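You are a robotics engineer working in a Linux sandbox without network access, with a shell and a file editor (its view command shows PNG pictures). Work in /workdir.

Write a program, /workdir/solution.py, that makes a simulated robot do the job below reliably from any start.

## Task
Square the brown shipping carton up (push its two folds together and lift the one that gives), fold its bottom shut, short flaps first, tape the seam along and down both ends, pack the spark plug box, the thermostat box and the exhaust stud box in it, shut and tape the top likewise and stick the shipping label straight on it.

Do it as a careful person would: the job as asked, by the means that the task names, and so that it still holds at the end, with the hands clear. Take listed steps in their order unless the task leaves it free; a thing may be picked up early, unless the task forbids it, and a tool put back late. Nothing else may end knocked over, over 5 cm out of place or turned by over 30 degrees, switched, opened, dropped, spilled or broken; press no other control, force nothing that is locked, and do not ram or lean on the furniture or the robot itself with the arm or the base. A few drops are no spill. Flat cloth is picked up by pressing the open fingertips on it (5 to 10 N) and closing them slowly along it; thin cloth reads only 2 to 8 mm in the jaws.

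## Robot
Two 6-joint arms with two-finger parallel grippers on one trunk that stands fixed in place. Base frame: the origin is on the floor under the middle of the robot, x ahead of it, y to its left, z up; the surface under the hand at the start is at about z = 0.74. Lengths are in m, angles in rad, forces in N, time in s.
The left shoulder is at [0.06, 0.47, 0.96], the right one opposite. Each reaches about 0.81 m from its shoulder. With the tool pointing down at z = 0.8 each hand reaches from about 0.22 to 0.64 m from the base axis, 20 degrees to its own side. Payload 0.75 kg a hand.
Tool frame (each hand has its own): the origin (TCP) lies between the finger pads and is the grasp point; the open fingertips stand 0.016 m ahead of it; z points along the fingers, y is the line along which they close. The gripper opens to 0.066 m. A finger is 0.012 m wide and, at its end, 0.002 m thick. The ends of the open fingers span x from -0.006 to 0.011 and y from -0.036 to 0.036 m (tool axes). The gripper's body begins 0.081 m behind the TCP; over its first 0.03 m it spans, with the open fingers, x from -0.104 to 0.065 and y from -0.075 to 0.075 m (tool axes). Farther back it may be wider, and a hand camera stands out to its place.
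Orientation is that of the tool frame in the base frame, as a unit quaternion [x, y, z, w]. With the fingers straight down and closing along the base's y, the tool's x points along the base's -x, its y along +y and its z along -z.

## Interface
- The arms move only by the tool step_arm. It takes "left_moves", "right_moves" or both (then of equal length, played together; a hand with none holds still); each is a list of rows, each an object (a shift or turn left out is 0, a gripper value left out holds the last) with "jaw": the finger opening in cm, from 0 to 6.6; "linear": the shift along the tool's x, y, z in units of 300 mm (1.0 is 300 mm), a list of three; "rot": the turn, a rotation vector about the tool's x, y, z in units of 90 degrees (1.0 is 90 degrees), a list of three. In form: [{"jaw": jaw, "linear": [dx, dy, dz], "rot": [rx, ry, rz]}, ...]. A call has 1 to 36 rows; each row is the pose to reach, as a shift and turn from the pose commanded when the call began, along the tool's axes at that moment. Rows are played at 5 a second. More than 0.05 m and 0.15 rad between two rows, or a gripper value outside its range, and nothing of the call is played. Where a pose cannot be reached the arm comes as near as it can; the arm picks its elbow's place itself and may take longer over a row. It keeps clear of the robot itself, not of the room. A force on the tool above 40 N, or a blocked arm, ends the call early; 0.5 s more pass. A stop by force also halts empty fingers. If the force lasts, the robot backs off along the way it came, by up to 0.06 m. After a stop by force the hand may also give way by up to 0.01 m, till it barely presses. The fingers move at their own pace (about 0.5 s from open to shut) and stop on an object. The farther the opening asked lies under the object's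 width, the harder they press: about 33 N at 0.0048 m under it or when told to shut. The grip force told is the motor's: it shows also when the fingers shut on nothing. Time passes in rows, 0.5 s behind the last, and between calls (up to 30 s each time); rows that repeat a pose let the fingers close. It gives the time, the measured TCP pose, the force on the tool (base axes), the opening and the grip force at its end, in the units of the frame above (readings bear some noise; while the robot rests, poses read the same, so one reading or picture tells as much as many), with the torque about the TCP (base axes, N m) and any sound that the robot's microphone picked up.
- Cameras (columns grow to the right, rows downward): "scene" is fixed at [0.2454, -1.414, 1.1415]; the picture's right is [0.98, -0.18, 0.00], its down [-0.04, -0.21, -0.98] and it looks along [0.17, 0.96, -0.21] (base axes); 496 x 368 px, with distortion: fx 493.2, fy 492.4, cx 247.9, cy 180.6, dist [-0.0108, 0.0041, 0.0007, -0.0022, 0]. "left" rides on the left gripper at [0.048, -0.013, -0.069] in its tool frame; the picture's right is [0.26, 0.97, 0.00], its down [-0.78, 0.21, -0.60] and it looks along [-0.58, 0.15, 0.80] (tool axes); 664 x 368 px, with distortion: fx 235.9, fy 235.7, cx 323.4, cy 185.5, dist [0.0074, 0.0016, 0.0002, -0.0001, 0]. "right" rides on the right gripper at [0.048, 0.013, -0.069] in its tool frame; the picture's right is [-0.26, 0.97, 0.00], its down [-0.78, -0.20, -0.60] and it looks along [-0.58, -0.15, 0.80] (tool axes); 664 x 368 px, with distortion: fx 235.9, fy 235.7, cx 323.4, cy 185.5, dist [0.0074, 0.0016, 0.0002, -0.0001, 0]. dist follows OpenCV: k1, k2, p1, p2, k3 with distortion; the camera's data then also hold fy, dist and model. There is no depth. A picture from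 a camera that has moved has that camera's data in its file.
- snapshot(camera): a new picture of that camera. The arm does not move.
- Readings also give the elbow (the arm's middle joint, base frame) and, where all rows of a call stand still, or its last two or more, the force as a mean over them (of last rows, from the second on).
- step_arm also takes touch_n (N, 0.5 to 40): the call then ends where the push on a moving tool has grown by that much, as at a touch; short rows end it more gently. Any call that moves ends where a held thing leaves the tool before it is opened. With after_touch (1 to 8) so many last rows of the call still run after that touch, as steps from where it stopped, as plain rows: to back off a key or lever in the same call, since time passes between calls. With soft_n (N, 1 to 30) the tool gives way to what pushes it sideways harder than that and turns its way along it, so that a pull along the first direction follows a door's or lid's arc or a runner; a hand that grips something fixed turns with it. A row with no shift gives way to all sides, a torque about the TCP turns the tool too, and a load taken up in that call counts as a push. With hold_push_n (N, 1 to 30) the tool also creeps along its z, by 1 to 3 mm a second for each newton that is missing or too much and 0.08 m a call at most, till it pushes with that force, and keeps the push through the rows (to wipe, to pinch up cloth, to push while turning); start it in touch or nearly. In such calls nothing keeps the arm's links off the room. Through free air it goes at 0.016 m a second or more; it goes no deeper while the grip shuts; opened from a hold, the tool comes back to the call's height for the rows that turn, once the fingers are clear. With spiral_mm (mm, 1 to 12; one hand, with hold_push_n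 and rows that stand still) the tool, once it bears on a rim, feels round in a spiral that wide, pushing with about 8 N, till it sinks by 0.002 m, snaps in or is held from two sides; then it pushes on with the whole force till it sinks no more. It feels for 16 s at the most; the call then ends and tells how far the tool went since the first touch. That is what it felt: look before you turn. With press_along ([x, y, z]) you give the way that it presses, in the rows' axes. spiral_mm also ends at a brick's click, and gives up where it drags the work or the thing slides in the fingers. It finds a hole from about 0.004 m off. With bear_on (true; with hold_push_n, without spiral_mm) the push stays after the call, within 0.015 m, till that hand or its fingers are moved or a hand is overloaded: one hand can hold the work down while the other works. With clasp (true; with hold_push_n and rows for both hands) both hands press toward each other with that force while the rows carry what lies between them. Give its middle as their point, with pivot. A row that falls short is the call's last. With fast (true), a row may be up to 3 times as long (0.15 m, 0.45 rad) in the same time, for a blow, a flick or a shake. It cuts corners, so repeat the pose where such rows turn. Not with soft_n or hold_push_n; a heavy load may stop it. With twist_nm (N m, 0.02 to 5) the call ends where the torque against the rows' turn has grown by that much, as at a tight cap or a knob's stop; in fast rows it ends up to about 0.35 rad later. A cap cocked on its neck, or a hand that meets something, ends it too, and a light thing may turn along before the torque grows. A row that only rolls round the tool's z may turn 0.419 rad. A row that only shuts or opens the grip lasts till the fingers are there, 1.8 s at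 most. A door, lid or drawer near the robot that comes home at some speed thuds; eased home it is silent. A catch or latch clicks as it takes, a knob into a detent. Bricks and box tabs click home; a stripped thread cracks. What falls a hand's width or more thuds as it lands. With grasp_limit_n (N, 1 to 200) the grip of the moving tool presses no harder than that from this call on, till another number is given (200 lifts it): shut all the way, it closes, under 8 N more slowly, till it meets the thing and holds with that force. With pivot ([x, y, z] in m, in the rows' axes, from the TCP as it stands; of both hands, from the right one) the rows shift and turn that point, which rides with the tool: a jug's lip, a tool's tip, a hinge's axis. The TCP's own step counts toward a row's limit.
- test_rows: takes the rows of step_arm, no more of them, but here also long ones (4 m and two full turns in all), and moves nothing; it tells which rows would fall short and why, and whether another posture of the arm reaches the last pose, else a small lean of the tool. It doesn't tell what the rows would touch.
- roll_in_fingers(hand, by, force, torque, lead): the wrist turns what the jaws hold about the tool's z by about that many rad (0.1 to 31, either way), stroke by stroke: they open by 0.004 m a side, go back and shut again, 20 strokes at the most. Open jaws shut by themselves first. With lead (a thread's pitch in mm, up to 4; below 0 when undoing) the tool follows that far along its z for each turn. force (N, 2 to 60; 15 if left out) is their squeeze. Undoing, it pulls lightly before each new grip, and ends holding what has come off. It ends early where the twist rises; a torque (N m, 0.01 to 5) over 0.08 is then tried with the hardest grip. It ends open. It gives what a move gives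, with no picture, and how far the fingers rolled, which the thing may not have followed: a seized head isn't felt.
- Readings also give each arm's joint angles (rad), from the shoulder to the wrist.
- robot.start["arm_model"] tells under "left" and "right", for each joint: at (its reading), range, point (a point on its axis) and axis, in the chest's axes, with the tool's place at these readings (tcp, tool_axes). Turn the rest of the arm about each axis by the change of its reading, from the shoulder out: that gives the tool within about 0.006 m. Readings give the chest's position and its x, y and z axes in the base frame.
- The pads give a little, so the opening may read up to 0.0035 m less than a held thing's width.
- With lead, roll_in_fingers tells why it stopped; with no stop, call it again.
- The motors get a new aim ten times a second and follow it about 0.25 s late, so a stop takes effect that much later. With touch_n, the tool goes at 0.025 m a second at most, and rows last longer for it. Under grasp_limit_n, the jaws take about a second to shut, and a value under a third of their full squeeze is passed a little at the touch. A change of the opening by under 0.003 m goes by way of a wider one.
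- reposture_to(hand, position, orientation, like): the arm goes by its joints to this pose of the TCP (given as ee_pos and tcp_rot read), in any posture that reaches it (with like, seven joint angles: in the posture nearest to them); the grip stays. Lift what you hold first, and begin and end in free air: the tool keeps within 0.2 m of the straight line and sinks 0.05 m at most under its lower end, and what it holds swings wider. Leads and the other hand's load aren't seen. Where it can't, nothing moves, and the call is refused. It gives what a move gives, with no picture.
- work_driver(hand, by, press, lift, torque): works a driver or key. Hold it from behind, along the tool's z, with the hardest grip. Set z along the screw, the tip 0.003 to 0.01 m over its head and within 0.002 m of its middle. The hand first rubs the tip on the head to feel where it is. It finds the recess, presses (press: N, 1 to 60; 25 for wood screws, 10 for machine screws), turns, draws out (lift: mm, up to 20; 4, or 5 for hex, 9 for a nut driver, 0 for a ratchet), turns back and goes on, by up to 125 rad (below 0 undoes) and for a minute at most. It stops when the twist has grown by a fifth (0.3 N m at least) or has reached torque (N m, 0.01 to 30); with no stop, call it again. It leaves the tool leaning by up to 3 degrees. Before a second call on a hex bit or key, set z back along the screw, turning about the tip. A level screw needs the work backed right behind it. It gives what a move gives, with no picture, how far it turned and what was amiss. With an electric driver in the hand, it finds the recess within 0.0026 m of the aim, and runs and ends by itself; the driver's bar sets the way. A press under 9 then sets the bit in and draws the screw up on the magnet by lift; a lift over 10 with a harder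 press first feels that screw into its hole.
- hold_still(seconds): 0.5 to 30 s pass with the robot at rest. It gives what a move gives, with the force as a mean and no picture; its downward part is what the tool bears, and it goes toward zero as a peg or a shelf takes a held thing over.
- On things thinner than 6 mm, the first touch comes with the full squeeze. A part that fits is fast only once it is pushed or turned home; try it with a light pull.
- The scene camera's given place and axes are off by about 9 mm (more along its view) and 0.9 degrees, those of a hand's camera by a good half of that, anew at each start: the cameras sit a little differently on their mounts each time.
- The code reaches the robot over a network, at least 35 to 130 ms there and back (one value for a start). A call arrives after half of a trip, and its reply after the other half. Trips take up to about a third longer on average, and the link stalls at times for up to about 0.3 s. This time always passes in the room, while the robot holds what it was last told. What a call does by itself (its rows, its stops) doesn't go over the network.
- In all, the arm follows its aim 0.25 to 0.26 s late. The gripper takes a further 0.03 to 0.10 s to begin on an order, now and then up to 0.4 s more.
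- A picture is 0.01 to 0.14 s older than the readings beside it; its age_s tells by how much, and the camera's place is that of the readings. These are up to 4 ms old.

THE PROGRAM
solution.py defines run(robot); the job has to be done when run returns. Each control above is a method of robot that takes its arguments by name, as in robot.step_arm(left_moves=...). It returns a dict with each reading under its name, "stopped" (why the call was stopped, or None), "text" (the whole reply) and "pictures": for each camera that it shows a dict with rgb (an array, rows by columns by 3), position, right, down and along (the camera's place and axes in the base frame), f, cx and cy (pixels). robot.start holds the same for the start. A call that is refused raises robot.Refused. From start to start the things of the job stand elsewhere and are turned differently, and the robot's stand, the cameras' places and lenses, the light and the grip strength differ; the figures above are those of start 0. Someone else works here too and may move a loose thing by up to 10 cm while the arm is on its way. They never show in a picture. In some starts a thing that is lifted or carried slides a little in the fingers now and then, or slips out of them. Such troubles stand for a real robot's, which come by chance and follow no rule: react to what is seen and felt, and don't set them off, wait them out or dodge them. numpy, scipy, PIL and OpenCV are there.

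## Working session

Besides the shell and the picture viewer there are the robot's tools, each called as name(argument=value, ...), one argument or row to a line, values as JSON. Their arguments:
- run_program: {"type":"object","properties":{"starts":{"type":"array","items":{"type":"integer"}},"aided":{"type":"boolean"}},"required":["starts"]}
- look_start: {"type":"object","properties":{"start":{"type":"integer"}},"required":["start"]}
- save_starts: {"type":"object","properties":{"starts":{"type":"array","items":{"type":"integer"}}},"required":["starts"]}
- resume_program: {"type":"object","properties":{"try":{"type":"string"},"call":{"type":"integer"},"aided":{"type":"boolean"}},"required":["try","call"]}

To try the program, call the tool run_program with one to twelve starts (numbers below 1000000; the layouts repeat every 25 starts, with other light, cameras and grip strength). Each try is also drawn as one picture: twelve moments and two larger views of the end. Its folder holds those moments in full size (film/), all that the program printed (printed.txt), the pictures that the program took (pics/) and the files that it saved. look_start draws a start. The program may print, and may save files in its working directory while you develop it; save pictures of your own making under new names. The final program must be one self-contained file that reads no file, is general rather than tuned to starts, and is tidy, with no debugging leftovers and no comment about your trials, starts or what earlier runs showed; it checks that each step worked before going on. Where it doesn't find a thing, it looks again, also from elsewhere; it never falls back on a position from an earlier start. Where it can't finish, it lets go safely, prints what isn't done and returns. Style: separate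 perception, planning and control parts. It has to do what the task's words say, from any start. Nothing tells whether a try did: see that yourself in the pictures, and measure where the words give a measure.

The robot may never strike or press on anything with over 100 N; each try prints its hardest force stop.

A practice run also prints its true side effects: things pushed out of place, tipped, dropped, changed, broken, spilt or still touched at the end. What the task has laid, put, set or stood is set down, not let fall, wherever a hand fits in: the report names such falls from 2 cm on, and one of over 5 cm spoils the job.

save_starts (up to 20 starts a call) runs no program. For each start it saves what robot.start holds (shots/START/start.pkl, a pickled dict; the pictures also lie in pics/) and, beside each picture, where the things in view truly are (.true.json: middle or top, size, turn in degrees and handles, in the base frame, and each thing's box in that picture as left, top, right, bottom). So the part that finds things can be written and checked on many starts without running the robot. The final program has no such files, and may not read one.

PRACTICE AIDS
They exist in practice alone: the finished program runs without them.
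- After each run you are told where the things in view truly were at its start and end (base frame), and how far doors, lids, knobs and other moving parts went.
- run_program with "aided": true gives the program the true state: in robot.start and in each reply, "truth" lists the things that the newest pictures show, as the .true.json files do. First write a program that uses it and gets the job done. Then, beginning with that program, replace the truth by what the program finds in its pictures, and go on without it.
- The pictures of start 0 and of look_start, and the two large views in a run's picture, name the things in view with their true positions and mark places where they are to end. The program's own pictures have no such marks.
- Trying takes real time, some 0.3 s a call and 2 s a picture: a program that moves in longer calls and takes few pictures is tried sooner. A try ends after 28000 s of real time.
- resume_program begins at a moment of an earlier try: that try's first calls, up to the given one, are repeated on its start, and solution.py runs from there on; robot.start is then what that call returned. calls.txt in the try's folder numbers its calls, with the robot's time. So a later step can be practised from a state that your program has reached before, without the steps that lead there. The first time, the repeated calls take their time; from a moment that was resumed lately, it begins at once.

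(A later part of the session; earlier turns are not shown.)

```bash
cd /workdir; cat src/c_view.py src/d_calib.py
```

```text
# =============================================================================
# Perception: pictures, colours and edges
# =============================================================================

# Log colour ratios (red/green, blue/green) beside the table's: hue, its tolerance, least and most strength.
COLOURS = {"card": (-52, 17, 0.17, 0.43), "tape": (-55, 16, 0.47, 1.6), "red": (-2, 16, 0.45, 2.0),
           "yellow": (-90, 16, 0.45, 2.5), "green": (-158, 22, 0.26, 2.0), "blue": (131, 11, 0.27, 2.0)}
NEUTRAL = vec(-0.04, 0.12)


def square(size):
    return np.ones((size, size), np.uint8)


def opened(mask, size):
    return cv2.morphologyEx(mask.astype(np.uint8), cv2.MORPH_OPEN, square(size)) > 0


def closed(mask, size):
    return cv2.morphologyEx(mask.astype(np.uint8), cv2.MORPH_CLOSE, square(size)) > 0


def grown(mask, size):
    return cv2.dilate(mask.astype(np.uint8), square(size)) > 0


def sample(image, pixels):
    """Interpolated values at pixels (..., 2); 0 outside the picture."""
    grid = np.clip(pixels, -9, 9999).astype(np.float32).reshape(len(pixels), -1, 2)
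    values = cv2.remap(np.asarray(image, np.float32), grid, None, cv2.INTER_LINEAR)
    return values.reshape(pixels.shape[:-1] + image.shape[2:])


class View:
    """A hand camera's picture with the joint readings that place it."""

    def __init__(self, picture, chain, reading):
        self.chain, self.reading = chain, reading
        self.rgb = cv2.GaussianBlur(picture["rgb"].astype(np.float32), (0, 0), 0.7)
        self.focal = vec(picture["f"], picture.get("fy", picture["f"]))
        self.centre = vec(picture["cx"], picture["cy"])
        self.dist = np.array(picture.get("dist", np.zeros(5)), float)
        self.size = vec(*self.rgb.shape[1::-1])
        self.log = np.log(self.rgb + 6)
        if chain.white is None:
            chain.white = self._table_colour()

    @property
    def pose(self):
        return self.chain.camera(self.reading)

    def project(self, points, pose=None):
        X = (pose or self.pose).local(points)
        depth = np.maximum(X[..., 2], 1e-3)
        x, y = np.clip(X[..., 0] / depth, -30, 30), np.clip(X[..., 1] / depth, -30, 30)
        k1, k2, p1, p2, _ = self.dist
        r = np.minimum(x * x + y * y, 4.0)
        gain = 1 + k1 * r + k2 * r * r + 2 * p1 * y + 2 * p2 * x
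        return np.stack([x * gain + p2 * r, y * gain + p1 * r], -1) * self.focal + self.centre

    def rays(self, pixels):
        K = np.array([[self.focal[0], 0, self.centre[0]], [0, self.focal[1], self.centre[1]], [0, 0, 1]])
        flat = cv2.undistortPoints(np.array(pixels, float).reshape(-1, 1, 2), K, self.dist)[:, 0]
        return np.column_stack([flat, np.ones(len(flat))]) @ self.pose.R.T

    def on_plane(self, pixels, point, normal=EZ):
        rays, eye = self.rays(pixels), self.pose.p
        return eye + rays * ((point - eye) @ normal / (rays @ normal))[:, None]

    def shows(self, pixels, border=3):
        return ((pixels > border) & (pixels < self.size - 1 - border)).all(-1)

    def covered(self, points):
        """The mask of what a convex set of points covers."""
        mask, points = np.zeros(self.rgb.shape[:2], np.uint8), points[self.pose.local(points)[:, 2] > 0.01]
        if len(points):
            cv2.fillConvexPoly(mask, cv2.convexHull(np.round(self.project(points)).astype(np.int32)), 1)
        return mask > 0

    def _table_colour(self):
        """The colour ratios of the bright surface straight below the camera."""
        x, y = np.meshgrid(np.arange(0.3, 0.62, 0.005), self.pose.p[1] + np.arange(-0.35, 0.35, 0.005))
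        pixels = self.project(np.stack([x, y, 0 * x + TABLE], -1))
        values = sample(self.log, pixels)[self.shows(pixels)]
        low, high = np.percentile(values[:, 1], [75, 95])
        red, green, blue = values[(values[:, 1] >= low) & (values[:, 1] <= high)].T
        return vec(np.median(red - green), np.median(blue - green))

    @cached_property
    def chroma(self):
        ratios = self.log[..., [0, 2]] - self.log[..., [1]] - self.chain.white.astype(np.float32)
        return cv2.GaussianBlur(ratios, (0, 0), 0.8)

    def mask(self, colour):
        hue, tolerance, least, most = COLOURS[colour]
        a, b = np.moveaxis(self.chroma, -1, 0)
        strength = np.hypot(a, b)
        return ((np.abs(wrap(np.arctan2(b, a) - hue * DEG)) < tolerance * DEG) & (strength > least)
                & (strength < most) & (self.rgb.max(2) > 45))

    @cached_property
    def light(self):
        return self.rgb.max(2) / np.percentile(self.rgb[..., 1], 90)

    def tinted(self, tint, within):
        return np.linalg.norm(cv2.GaussianBlur(self.chroma, (0, 0), 1.2) - tint, axis=2) < within

    @cached_property
    def table_mask(self):
        return self.tinted((0, 0), 0.06) & (self.light > 0.55)

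    @cached_property
    def white_mask(self):
        return self.tinted(NEUTRAL, 0.065) & (self.light > 0.6)

    @cached_property
    def pale_mask(self):
        """Table, walls and paper: the ground against which things show."""
        return self.tinted(NEUTRAL / 2, 0.15) & (self.light > 0.6)

    @cached_property
    def dark_patches(self):
        """Labels of the wide, dark and colourless patches, and those of them that reach the picture's border."""
        dark = self.tinted(1.3 * NEUTRAL, 0.21) & (self.light < 0.46) | (self.light < 0.15)
        labels = cv2.connectedComponents(opened(dark, 5).astype(np.uint8))[1]
        return labels, np.setdiff1d(np.concatenate([labels[0], labels[-1], labels[:, 0], labels[:, -1]]), 0)

    @cached_property
    def robot_mask(self):
        return grown(np.isin(*self.dark_patches), 7)

    def normals(self, points, tangents, pose=None):
        """Pixels of edge points and the unit normals to the right of the edges' run."""
        pixels = self.project(points, pose)
        run = self.project(points + 1e-3 * tangents, pose) - pixels
        run /= np.linalg.norm(run, axis=1, keepdims=True) + 1e-9
        return pixels, np.column_stack([run[:, 1], -run[:, 0]])


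def edge_points(segments, spacing):
    """Points along segments, with the segments' directions."""
    points, tangents = [], []
    for a, b in np.array(segments, float):
        count = max(2, int(np.linalg.norm(b - a) / spacing))
        points.append(a + np.outer((np.arange(count) + 0.5) / count, b - a))
        tangents.append(np.tile(unit(b - a), (count, 1)))
    return np.vstack(points), np.vstack(tangents)


def find_steps(image, pixels, normals, reach):
    """Along each normal, the place within reach where the image rises most, and that rise."""
    spans = (2, 4) if reach < 8 else (4, 8, 12)
    offsets = np.arange(-reach - 3, reach + 3.1, 0.25)
    profile = sample(image, pixels[:, None] + normals[:, None] * offsets[:, None])
    end = len(offsets) - 12
    rise = np.mean([profile[:, 12 + k:end + k] - profile[:, 12 - k:end - k] for k in spans], 0)
    best = (rise * (1 - 0.25 * np.abs(offsets[12:end]) / reach)).argmax(1)
    return pixels + normals * offsets[12 + best][:, None], rise[np.arange(len(best)), best]


def robust_fit(misfit, start, expected, spread, scale):
    """Parameters that minimise a misfit with outliers, each held near its expected value."""
    def residuals(x):
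        e = misfit(x) / scale
        return np.concatenate([np.sign(e) * np.sqrt(np.log1p(e * e)) * 0.5, (x - expected) / spread])
    return least_squares(residuals, start, x_scale=spread, max_nfev=12).x


class TopView:
    """Pictures laid onto a level plane, as a map whose rows run along x and columns along y."""

    def __init__(self, height, cell=0.004, x=(0.1, 0.9), y=(-0.9, 0.7)):
        self.cell = cell
        gx, gy = np.meshgrid(np.arange(*x, cell), np.arange(*y, cell), indexing="ij")
        self.points = np.stack([gx, gy, 0 * gx + TABLE + height], -1)

    def votes(self, views, mask_of):
        """+1 where the views that see a cell all show the mask there, -1 where none does, 0 unseen."""
        total, seen = 0.0, 0.0
        for view in views:
            pixels = view.project(self.points)
            clear = sample(~view.robot_mask, pixels)
            total = total + clear * (2 * sample(mask_of(view), pixels) - 1)
            seen = seen + clear
        return (total / np.maximum(seen, 1)).astype(np.float32)

    def best(self, votes, weight_of, radius, yaws):
        """The place where a pattern, given as a weight of its own x and y, fits best, and the fit (to 1)."""
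        cells = int(radius / self.cell)
        dx, dy = np.mgrid[-cells:cells + 1, -cells:cells + 1] * self.cell
        found = []
        for yaw in yaws:
            c, s = np.cos(yaw), np.sin(yaw)
            pattern = weight_of(c * dx + s * dy, c * dy - s * dx).astype(np.float32)
            fit = cv2.filter2D(votes, -1, pattern / np.abs(pattern).sum(), borderType=cv2.BORDER_CONSTANT)
            at = np.unravel_index(fit.argmax(), fit.shape)
            found.append((float(fit[at]), *self.points[at][:2], yaw))
        fit, *place = max(found)
        return vec(*place), fit


def framed(x, y, half_x, half_y, rim):
    """Weight 1 in a rectangle and -1 in a rim round it."""
    inner = (np.abs(x) < half_x) & (np.abs(y) < half_y)
    return 2.0 * inner - ((np.abs(x) < half_x + rim) & (np.abs(y) < half_y + rim))


# =============================================================================
# Perception: the flat carton, and the arms' calibration on it
# =============================================================================
# The flat carton's frame: origin in its middle on the table, x from the low fold to the raised one.

FLAT_HALF = (LENGTH + WIDTH) / 2
FLAT_TOP = 2 * BOARD + WIDTH * np.sin(2 * DEG)
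ERROR_SPREAD = np.concatenate([vec(0.4, 0.3, 0.3, 2.5, 2.5, 3) * DEG, vec(4, 4, 6, 6, 6, 5, 3, 3, 3) * 1e-3])
# A misread wrist turns the tool more than it shifts its tip: errors at the arm's foot make up for the rest.
ERROR_MIX = np.eye(15)
ERROR_MIX[0, 3], ERROR_MIX[12, 4] = -0.33, HAND


def flat_outline():
    """Edge points of the flat carton's upper layer, their directions, and which of them line a slot."""
    low, high, crease = -FLAT_HALF, FLAT_HALF, WIDTH - FLAT_HALF
    short, long = SHORT_CREASE + FLAP, LONG_CREASE + FLAP
    runs = [[(low + 0.001, 0), (low + 0.001, 0.045)], [(high - 0.001, 0.049), (high - 0.001, 0)],
            [(low + SLOT, 0.05), (low + SLOT, short), (crease - SLOT, short), (crease - SLOT, 0.056)],
            [(crease + SLOT, 0.056), (crease + SLOT, long), (high - SLOT, long), (high - SLOT, 0.054)]]
    runs += [[(x, -y) for x, y in run[::-1]] for run in runs]
    runs = [[(x, y, np.interp(x, [low, crease], [2 * BOARD, FLAT_TOP])) for x, y in run] for run in runs]
    points, tangents = edge_points([pair for run in runs for pair in zip(run, run[1:])], 0.007)
    return points, tangents, (np.abs(points[:, 0] - crease) < 0.004) & (np.abs(tangents[:, 1]) > 0.9)


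def finger_outline():
    """Edge points of the open fingers that the hand's camera sees against the room, in the tool frame."""
    sides = [[(-0.0186, 0.0368, -0.039), (-0.0017, 0.0328, 0.014)], [(0.0004, 0.0327, 0.016), (0.007, 0.0327, 0.016)]]
    sides += [[(x, -y, z) for x, y, z in side[::-1]] for side in sides]
    parts = [edge_points([side], spacing) for side, spacing in zip(sides, [0.003, 0.0008] * 2)]
    return np.vstack([p for p, _ in parts]), np.vstack([t for _, t in parts])


def find_flat_carton(views):
    """The flat carton's rough x, y and yaw, or None."""
    top = TopView(0.01, cell=0.005)
    place, fit = top.best(top.votes(views, lambda view: view.mask("card")),
                          lambda x, y: framed(x, y, FLAT_HALF, 0.125, 0.025), 0.26, np.arange(-180, 0, 3) * DEG)
    return place if fit > 0.55 else None


class Matches:
    """Model points with the edges found for them in one view."""

    def __init__(self, view, points, pixels, normals):
        self.view, self.points, self.pixels, self.normals = view, points, pixels, normals

    def misfit(self, camera):
        """Distances in pixels, for a camera pose given in the points' frame."""
        return ((self.view.project(self.points, camera) - self.pixels) * self.normals).sum(1)


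def match_flat_carton(view, carton):
    """Follow the flat carton's outline in one view, from a rough pose; None if too little of it shows."""
    points, tangents, slot = flat_outline()
    camera = carton.inverse() @ view.pose
    card, hidden = view.mask("card"), view.robot_mask
    x, y = np.meshgrid(np.arange(-0.21, 0.211, 0.01), np.arange(-0.15, 0.151, 0.01))
    grid, weight = np.stack([x, y, 0 * x + 0.01], -1), framed(x, y, FLAT_HALF, 0.125, 1)
    votes = cv2.blur((2.0 * card - 1).astype(np.float32) * ~hidden, (5, 5))
    tries = [Pose((dx, dy, 0), rot_z(turn)) @ camera for dx in np.arange(-0.04, 0.041, 0.008)
             for dy in np.arange(-0.04, 0.041, 0.008) for turn in np.arange(-8, 9, 4) * DEG]
    camera = max(tries, key=lambda c: (sample(votes, view.project(grid, c)) * weight).sum())
    inside = view.project(grid[weight > 0], camera)
    inside = inside[sample(card, inside) > 0.9]
    if len(inside) < 300:
        return None
    colour = np.median(sample(view.rgb, inside), 0)
    unlike = np.minimum(np.linalg.norm(view.rgb - colour, axis=2) / np.linalg.norm(colour), 0.4)
    for reach in (20, 12, 7, 4, 3):
        pixels, normals = view.normals(points, tangents, camera)
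        pixels, rise = find_steps(unlike, pixels, normals, reach)
        good = (rise > 0.08) & view.shows(pixels, 5) & (sample(hidden, pixels) == 0) & (~slot | (reach < 5))
        found = Matches(view, points[good], pixels[good], normals[good])
        e = robust_fit(lambda e: found.misfit(Pose(e[:3], rot(e[3:])) @ camera), np.zeros(6), 0,
                       vec(0.01, 0.01, 0.005, 0.02, 0.02, 0.03), max(0.5, reach / 6))
        camera = Pose(e[:3], rot(e[3:])) @ camera
    return found if (np.abs(found.misfit(camera)) < 1).sum() > 55 else None


def match_fingers(views):
    """Find the open fingers' outline, which is all that stays dark in these views of one camera."""
    view, chain = views[0], views[0].chain
    points, tangents = finger_outline()
    bright = np.mean([v.rgb[..., 1] for v in views], 0)
    shifts = np.mgrid[-15:16:1.5, -12:13:1.5, -21:22:1.5].reshape(3, -1).T * 1e-3
    nominal = CAMERA_MOUNT[chain.name]
    _, normals = view.normals(points, tangents, nominal)
    pixels, level = view.project(points - shifts[:, None], nominal), np.log(bright + 20)
    contrast = (sample(level, pixels + 3 * normals) - sample(level, pixels - 3 * normals)) * view.shows(pixels, 5)
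    errors = np.concatenate([np.zeros(6), shifts[contrast.sum(1).argmax()], np.zeros(6)])
    for reach in (6, 3):
        pixels, normals = view.normals(points, tangents, chain.mount(errors))
        pixels, rise = find_steps(bright, pixels, normals, reach)
        good = (rise > 5) & view.shows(pixels, 7)
        found = Matches(view, points[good], pixels[good], normals[good])
        errors = robust_fit(lambda e: found.misfit(chain.mount(e)), errors, 0, ERROR_SPREAD, 0.5)
    return found


class Calibration:
    """Fits both arms' joint and camera errors, and the flat carton's places, to all outlines seen."""

    def __init__(self, chains):
        self.chains = chains
        self.places = []
        self.outlines = []
        self.fingers = []

    @property
    def carton(self):
        return on_table(*self.places[-1])

    def add(self, view):
        found = match_flat_carton(view, self.carton)
        if found:
            self.outlines.append((found, len(self.places) - 1))
        return bool(found)

    def solve(self):
        """Update errors and places; gives for each outline the share of its points that fit."""
        def misfits(x):
            errors = dict(zip(self.chains, x[:30].reshape(2, -1) @ ERROR_MIX.T))
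            cartons = [on_table(*place).inverse() for place in x[30:].reshape(-1, 3)]
            return ([m.misfit(cartons[k] @ m.view.chain.camera(m.view.reading, errors[m.view.chain]))
                     for m, k in self.outlines]
                    + [m.misfit(m.view.chain.mount(errors[m.view.chain])) for m in self.fingers])

        x = np.concatenate([np.linalg.solve(ERROR_MIX, chain.errors) for chain in self.chains] + self.places)
        expected = np.concatenate([np.zeros(30)] + self.places)
        spread = np.concatenate([ERROR_SPREAD] * 2 + [vec(0.05, 0.05, 0.2)] * len(self.places))
        for scale in (6.0, 1.5, 0.8):
            x = robust_fit(lambda x: np.concatenate(misfits(x)), x, expected, spread, scale)
        for chain, errors in zip(self.chains, x[:30].reshape(2, -1)):
            chain.errors = ERROR_MIX @ errors
        self.places = list(x[30:].reshape(-1, 3))
        return np.array([np.mean(np.abs(e) < 1.5) for e in misfits(x)[:len(self.outlines)]])
```

```bash
cd /workdir; cat src/e_things.py src/f_world.py src/h_plan.py
```

```text
# =============================================================================
# Perception: things by their silhouettes
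# =============================================================================

GOODS = {"spark plug box": ("yellow", vec(0.048, 0.092, 0.04)), "thermostat box": ("green", vec(0.056, 0.07, 0.04)),
         "exhaust stud box": ("blue", vec(0.045, 0.075, 0.03))}
# The feeder's frame lies under its middle, with x pointing away from the label's free end.
FEEDER = Block(Pose((0.004, 0, 0.036)), (0.11, 0.12, 0.072))
LABEL = Block(Pose((-0.033, 0, 0.075)), (0.1, 0.064, 0.0002))
# The tape gun's frame lies in its roller, with x from the handle to the roller and z along the roll's axle.
GUN_HEIGHT = 0.029
GUN_RED = [Block(Pose((-0.2265, 0.0345, 0)), (0.133, 0.021, 0.033)).edges, cylinder(-0.1045, 0.0625, 0.038, 0.025)]
GUN_TAPE = [cylinder(-0.1045, 0.0625, 0.0525, -0.024, 0.024),
            Block(Pose((-0.03, 0.026, 0), rot_z(-55 * DEG)), (0.075, 0.001, 0.048)).edges]
GUN = Spheres([(0, 0, z, 0.015) for z in (-0.015, 0.015)], [(-0.03, 0.012, z, 0.022) for z in (-0.01, 0.01)],
              np.insert(cylinder(-0.1045, 0.0625, 0.026, 0)[::4], 3, 0.034, axis=1),
              [(x, 0.035, 0, 0.021) for x in np.arange(-0.28, -0.15, 0.028)])


class Silhouette:
    """A thing's patch in one picture. A model, a list of convex sets of points, fits where it covers the patch's
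    rim and shows nowhere on bare ground."""

    def __init__(self, view, mask, ground):
        self.view, self.camera = view, view.pose
        ground = ground | grown(ground, 9) & grown(mask, 9)
        self.astray = cv2.distanceTransform((ground & ~mask).astype(np.uint8), cv2.DIST_L2, 5).astype(float)
        rim = np.vstack(cv2.findContours(mask.astype(np.uint8), cv2.RETR_EXTERNAL, cv2.CHAIN_APPROX_NONE)[0])[:, 0]
        self.rim = rim[::max(2, len(rim) // 250)].astype(float)
        self.free = np.mean(view.shows(self.rim) & (sample(grown(view.robot_mask, 5), self.rim) == 0))

    def middle(self, height):
        return self.view.on_plane(self.rim, (TABLE + height) * EZ).mean(0)

    def misfit(self, parts):
        pixels = self.view.project(np.vstack(parts), self.camera)
        uncovered = np.inf
        for part in np.split(pixels, np.cumsum([len(part) for part in parts[:-1]], dtype=int)):
            hull = part[cv2.convexHull(part.astype(np.float32), returnPoints=False)[:, 0]]
            normals = np.diff(hull, axis=0, append=hull[:1]) @ [[0, -1], [1, 0]]
            normals /= np.hypot(*normals.T)[:, None] + 1e-9
            uncovered = np.minimum(uncovered, (self.rim @ normals.T - (hull * normals).sum(1)).max(1))
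        inside = np.clip(pixels, 0, self.view.size - 1)
        astray = map_coordinates(self.astray, inside.T[::-1], order=1) - np.abs(pixels - inside).sum(1)
        return np.maximum(np.concatenate([uncovered + 0.5, astray]), 0)


def fit_model(misfit, starts, spread, scales=(12, 4, 1.5)):
    """The parameters that fit best from any of the starts, and the share of points that are left far off."""
    fits = [(robust_fit(misfit, start, start, spread, scales[0]), start) for start in np.array(starts, float)]
    x, start = min(fits, key=lambda fit: np.log1p(misfit(fit[0]) ** 2 / 4).sum())
    for scale in scales[1:]:
        x = robust_fit(misfit, x, start, spread, scale)
    return x, np.mean(misfit(x) > 3.5)


def all_misfits(silhouettes, parts):
    return np.concatenate([silhouette.misfit(parts) for silhouette in silhouettes])


def convex(mask):
    hull = cv2.convexHull(cv2.findNonZero(mask.astype(np.uint8)))
    return cv2.fillConvexPoly(np.zeros(mask.shape, np.uint8), hull, 1) > 0


def patch(view, mask, table, height, span, least):
    """The largest piece of a mask over the table, with the pieces within span of it; None if that is small."""
    count, labels, stats, middles = cv2.connectedComponentsWithStats(mask.astype(np.uint8))
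    if count < 2:
        return None
    places = view.on_plane(middles[1:], (TABLE + height) * EZ)
    depth = view.pose.local(places)[:, 2]
    area = stats[1:, cv2.CC_STAT_AREA] * (depth / view.focal[0]) ** 2
    area *= (depth > 0) & (depth < 0.7) & (table.distance(places - height * EZ) < 0.02)
    near = (np.linalg.norm(places - places[area.argmax()], axis=1) < span) & (area > 0.03 * area.max())
    return np.isin(labels, 1 + np.flatnonzero(near)) if area[near].sum() > least else None


def convex_silhouettes(views, mask_of, table, height, span, least):
    """The best few silhouettes of a convex thing that agree on where it is, and that place."""
    masks = [(view, patch(view, mask_of(view), table, height, span, least)) for view in views]
    found = [Silhouette(view, convex(mask), view.table_mask) for view, mask in masks if mask is not None]
    found = [silhouette for silhouette in found if silhouette.free > 0.45]
    if not found:
        return [], None
    places = np.array([silhouette.middle(height) for silhouette in found])
    worth = np.array([s.free ** 4 / np.linalg.norm(s.camera.p - place) for s, place in zip(found, places)])
    agree = np.linalg.norm(places[:, None] - places, axis=2) < 0.05
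    anchor = (agree @ worth + worth).argmax()
    return [found[i] for i in np.argsort(-worth) if agree[anchor, i]][:4], places[anchor, :2]


def find_table(views):
    """The table's top as a flat Block; its edges are where the brightness drops."""
    top = TopView(0, cell=0.005, y=(-1.05, 0.8))
    light = top.votes(views, lambda view: view.light)
    x, y = top.points[:, 0, 0], top.points[0, :, 1]

    def edge(places, profile, allowed):
        return places[allowed][np.convolve(profile, [1, 1, 1, 0, -1, -1, -1], "same")[allowed].argmax()]
    front = edge(x, np.median(light[:, np.abs(y + 0.2) < 0.5], 1), x < 0.4)
    along = np.median(light[(x > front) & (x < 0.75)], 0)
    right, left = edge(y, along, (y > -1) & (y < -0.6)), edge(y, -along, (y > 0.15) & (y < 0.75))
    return Block(on_table(front + 0.33, (left + right) / 2, 0), (0.66, left - right, 0))


def find_goods(name, views, table, floor=0.0):
    """One of the small boxes as a Block, on whichever face it lies, or None."""
    colour, size = GOODS[name]
    silhouettes, middle = convex_silhouettes(views, lambda view: view.mask(colour), table, floor + 0.025, size[1], 0.0006)
    if not silhouettes:
        return None
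    for lying in (size, size[[2, 1, 0]], size[[2, 0, 1]]):
        def block(place):
            return Block(on_table(*place, floor + lying[2] / 2), lying)
        place, off = fit_model(lambda place: all_misfits(silhouettes, [block(place).edges]),
                               [(*middle, yaw) for yaw in np.arange(4) * 45 * DEG], vec(0.03, 0.03, 1), (5, 1.5))
        if off < 0.08:
            return block(place)
    return None


def find_feeder(views, table):
    """The label feeder's pose, or None."""
    silhouettes, middle = convex_silhouettes(views, lambda view: (view.dark_patches[0] > 0) & ~view.robot_mask,
                                             table, 0.045, 0.12, 0.004)
    if not silhouettes:
        return None
    place, off = fit_model(lambda place: all_misfits(silhouettes, [on_table(*place)(FEEDER.edges)]),
                           [(*middle, yaw) for yaw in vec(-30, 0, 30) * DEG], vec(0.03, 0.03, 0.5), (5, 1.5))
    return on_table(*place) if off < 0.15 else None


def find_leaflet(views):
    """The sloping leaflet at the back of the table as a Block, found by its white lower margin."""
    top = TopView(0.005, cell=0.006, x=(0.45, 0.8), y=(-0.9, 0.5))
    place, fit = top.best(top.votes(views, lambda view: view.white_mask),
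                          lambda x, y: framed(x - 0.03, y, 0.03, 0.21, 0.03) * (x < 0.03), 0.25, np.arange(-30, 31, 3) * DEG)
    slope = Block(Pose(R=rot_y(30 * DEG)) @ Pose((0.03, 0, 0.15)), (0.07, 0.44, 0.32))
    return slope.at(on_table(*place)) if fit > 0.3 else None


def gun_misfit(views, table):
    """A function that gives the misfit of a pose of the tape gun, and the middle of its red parts; or Nones."""
    pairs = []
    for view in views:
        red = patch(view, opened(view.mask("red"), 3), table, 0.045, 0.3, 0.001)
        if red is not None:
            labels = cv2.connectedComponents(closed(red | view.mask("tape"), 7).astype(np.uint8))[1]
            pairs.append([Silhouette(view, mask, view.pale_mask) for mask in (red, np.isin(labels, labels[red]))])
    if not pairs:
        return None, None

    def misfit(pose):
        red, tape = [pose(part) for part in GUN_RED], [pose(part) for part in GUN_TAPE]
        return np.concatenate([np.append(reds.misfit(red), whole.misfit(red + tape)) for reds, whole in pairs])
    return misfit, pairs[0][0].middle(0.045)


def find_gun(views, table):
    """The pose of the tape gun where it lies on the table, or None."""
    misfit, middle = gun_misfit(views, table)
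    if not misfit:
        return None

    def pose(place):
        return on_table(*place, GUN_HEIGHT) @ Pose((0.17, -0.045, 0))
    place, off = fit_model(lambda place: misfit(pose(place)), [(*middle[:2], yaw) for yaw in np.arange(-2, 4)],
                           vec(0.05, 0.05, 1))
    return pose(place) if off < 0.15 else None


def track_gun(views, expected):
    """The pose of the tape gun in the hand, or None. It may have slid and turned between the pads."""
    misfit, _ = gun_misfit(views, Block(Pose(), (9, 9, 9)))
    if not misfit:
        return None
    pads = Pose((-0.18, 0.035, 0))

    def pose(e):
        return expected @ pads @ Pose(e[:3], rot(e[3:])) @ pads.inverse()
    e, off = fit_model(lambda e: misfit(pose(e)), [np.zeros(6)], vec(0.01, 0.001, 0.003, 0.004, 0.05, 0.004))
    return pose(e) if off < 0.3 else None


def carton_silhouettes(views, guess, gun):
    silhouettes = []
    for view in views:
        mask = view.mask("card") | view.mask("tape")
        for part in GUN_TAPE if gun else ():
            mask &= ~grown(view.covered(gun(part)), 9)
        labels = cv2.connectedComponents(opened(closed(mask, 5), 5).astype(np.uint8))[1]
        expected = view.covered(np.vstack([panel.edges for panel in guess.panels()]))
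        overlap = np.bincount(labels[expected], minlength=2)[1:]
        if overlap.max() > 1500:
            mask = np.isin(labels, 1 + np.flatnonzero(overlap > 0.15 * overlap.max()))
            silhouettes.append(Silhouette(view, binary_fill_holes(mask), view.pale_mask))
    return silhouettes


def track_carton(views, guess, gun=None, looseness=1.0):
    """The carton with its place, skew and free flaps fitted to the pictures, or None if it is not like the guess."""
    silhouettes = carton_silhouettes(views, guess, gun)
    if not silhouettes:
        return None
    upright = guess.pose.R[2, 2] > 0.9
    free = (guess.flaps < 75 * DEG) & [[True], [not upright]]

    def carton(e):
        flaps = guess.flaps.copy()
        flaps[free] += e[4:]
        fitted = Carton(Pose(guess.pose.p + (*e[:2], 0), rot_z(e[2]) @ guess.pose.R), guess.skew + e[3], flaps)
        return fitted if upright else fitted.resting()
    spread = vec(0.01, 0.01, 0.05, 0.05 if (guess.flaps < 75 * DEG).all() else 0.01, *[0.05] * free.sum())
    e, off = fit_model(lambda e: all_misfits(silhouettes, [panel.edges for panel in carton(e).panels()]),
                       [0 * spread], looseness * spread, (25, 10, 4, 1.5))
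    return carton(e) if off < 0.25 else None


def flap_angle(views, carton, k):
    """The folding angle of an upper flap, by where its free edges show best."""
    angles, others = np.arange(0, 131, 2) * DEG, carton.panels()
    del others[4 + k]
    half = (WIDTH if k % 2 else LENGTH) / 2 - SLOT
    points, tangents = edge_points([[(-half, -BOARD, FLAP), (half, -BOARD, FLAP)]], 0.005)
    scores = np.zeros(len(angles))
    for view, (i, angle) in product(views, enumerate(angles)):
        flap = carton.flap(k, 0, angle)
        pixels, normals = view.normals(flap(points), tangents @ flap.R.T)
        seen = view.shows(pixels) & (sample(view.robot_mask, pixels) == 0)
        seen &= ~np.any([panel.hides(view.pose.p, flap(points)) for panel in others], 0)
        step = np.abs(sample(view.log, pixels + 2 * normals) - sample(view.log, pixels - 2 * normals)).max(1)
        scores[i] += np.minimum(step, 0.3) @ seen
    return angles[scores.argmax()]


def tape_shows(views, carton, points):
    """For points on the shut carton: 1 where tape is seen, -1 where bare card is, 0 where neither."""
    body, votes = Block(carton.pose, (LENGTH, WIDTH, 2 * LONG_CREASE)), 0
    for view in views:
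        shown = sample(1.0 * view.mask("tape") - view.mask("card"), view.project(points))
        votes = votes + shown * ~body.hides(view.pose.p, points)
    return np.sign(np.round(votes))


def measure_tape(views, carton):
    """The share of the seam that is taped on both sides, and how far down the tape runs at each end."""
    seam = [(x, y, 0) for x in np.arange(-0.1, 0.101, 0.005) for y in (-0.008, 0.008)]
    shown = tape_shows(views, carton, carton.top(seam))
    depths, tails = np.arange(0.006, 0.075, 0.002), []
    for x in (LENGTH / 2 + BOARD, -LENGTH / 2 - BOARD):
        run = np.cumsum(tape_shows(views, carton, carton.top([(x, 0, -depth) for depth in depths])))
        tails.append(depths[run.argmax()] if run.max() > 0 else 0.0)
    return (shown > 0).sum() / max(10, np.abs(shown).sum()), tails


def find_label(views, expected):
    """The pose of the label where it lies flat near the expected pose, or None."""
    silhouettes = []
    for view in views:
        ground = view.mask("card") | view.mask("tape") | (view.dark_patches[0] > 0) & ~view.robot_mask
        near = view.covered(Block(expected, LABEL.size + (0.03, 0.024, 0)).edges)
        mask = opened(closed(view.white_mask & (view.light > 0.8), 5), 5) & near
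        if mask.sum() > 0.2 * near.sum() > 100:
            silhouettes.append(Silhouette(view, convex(mask), ground))
    if not silhouettes:
        return None

    def pose(e):
        return expected @ Pose((*e[:2], 0), rot_z(e[2]))
    e, off = fit_model(lambda e: all_misfits(silhouettes, [Block(pose(e), LABEL.size).edges]), [np.zeros(3)],
                       vec(0.01, 0.01, 0.1), (4, 1.5))
    return pose(e) if off < 0.35 else None


class World:
    """What is known of the things on the table. Things that a hand holds, or that are packed, are not listed."""

    def __init__(self):
        self.table = self.leaflet = self.feeder = self.gun = self.carton = None
        self.goods = {}

    @property
    def fixtures(self):
        """The things that are to stay where they are."""
        things = [self.leaflet, self.feeder and FEEDER.at(self.feeder), self.gun and GUN.at(self.gun)]
        return ROBOT_STAND + [thing for thing in things if thing]

    def obstacles(self, but=None, carton=None):
        if not self.carton:
            return ROBOT_STAND + UNSEEN
        things = [TABLE_TOP, LABEL.at(self.feeder), *self.fixtures, *(carton or self.carton).panels(), *self.goods.values()]
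        return [thing for thing in things if thing is not but]

# =============================================================================
# Planning
# =============================================================================

def pointing(azimuth, dip, roll=0.0):
    """Tool axes with z along azimuth and dip; at roll 0 the camera is on the lower or near side."""
    return rot_z(azimuth) @ rot_y(np.pi / 2 + dip) @ rot_z(roll)


def tips_at(point, R):
    """The tool pose that has the middle between the fingertips at a point."""
    return Pose(point - R @ FINGERTIP, R)


def rest_pose(chain):
    return Pose(chain.shoulder + vec(0.27, -0.04 * chain.side, 0.1), pointing(-0.2 * chain.side, 85 * DEG))


def viewpoint(chain, target, distance, R):
    """The tool pose with these axes from which the camera sees the target just past the fingertips."""
    sight = R @ unit((-0.3, 0.1 * chain.side, 0.95))
    return Pose(target - distance * sight - R @ CAMERA_MOUNT[chain.name].p, R)


def calibration_poses(chain, target, count):
    """Reachable views of the target whose joint angles differ as much as they can, in a short order."""
    toward = heading(target - chain.shoulder)
    options = []
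    for turn in (-0.6, -0.3, 0, 0.3, 0.6):
        for dip in vec(55, 70, 85, 100, 115) * DEG:
            for roll in (-2.4, -1.6, -0.8, 0, 0.8, 1.6, 2.4):
                for distance in (0.27, 0.37):
                    pose = viewpoint(chain, target, distance, pointing(toward + turn, dip, roll))
                    q = chain.solve(pose)
                    steep = (pose @ chain.mount()).p[2] - target[2] > 0.7 * distance
                    if (q is not None and steep and 0.4 < q[4] < 1.9 and abs(q[3]) < 1.2 and q[2] > 0.6
                            and pose.p[2] > TABLE + 0.17 and 0.25 < pose.p[0] < 0.5):
                        options.append((q * vec(2, 2, 2, 1.5, 1.5, 0.6), pose))
    chosen = options[:1]
    while options and len(chosen) < count:
        chosen.append(max(options, key=lambda o: min(np.linalg.norm(o[0] - c[0]) for c in chosen)))
    return [pose for _, pose in sorted(chosen, key=lambda o: o[0][5])]
```

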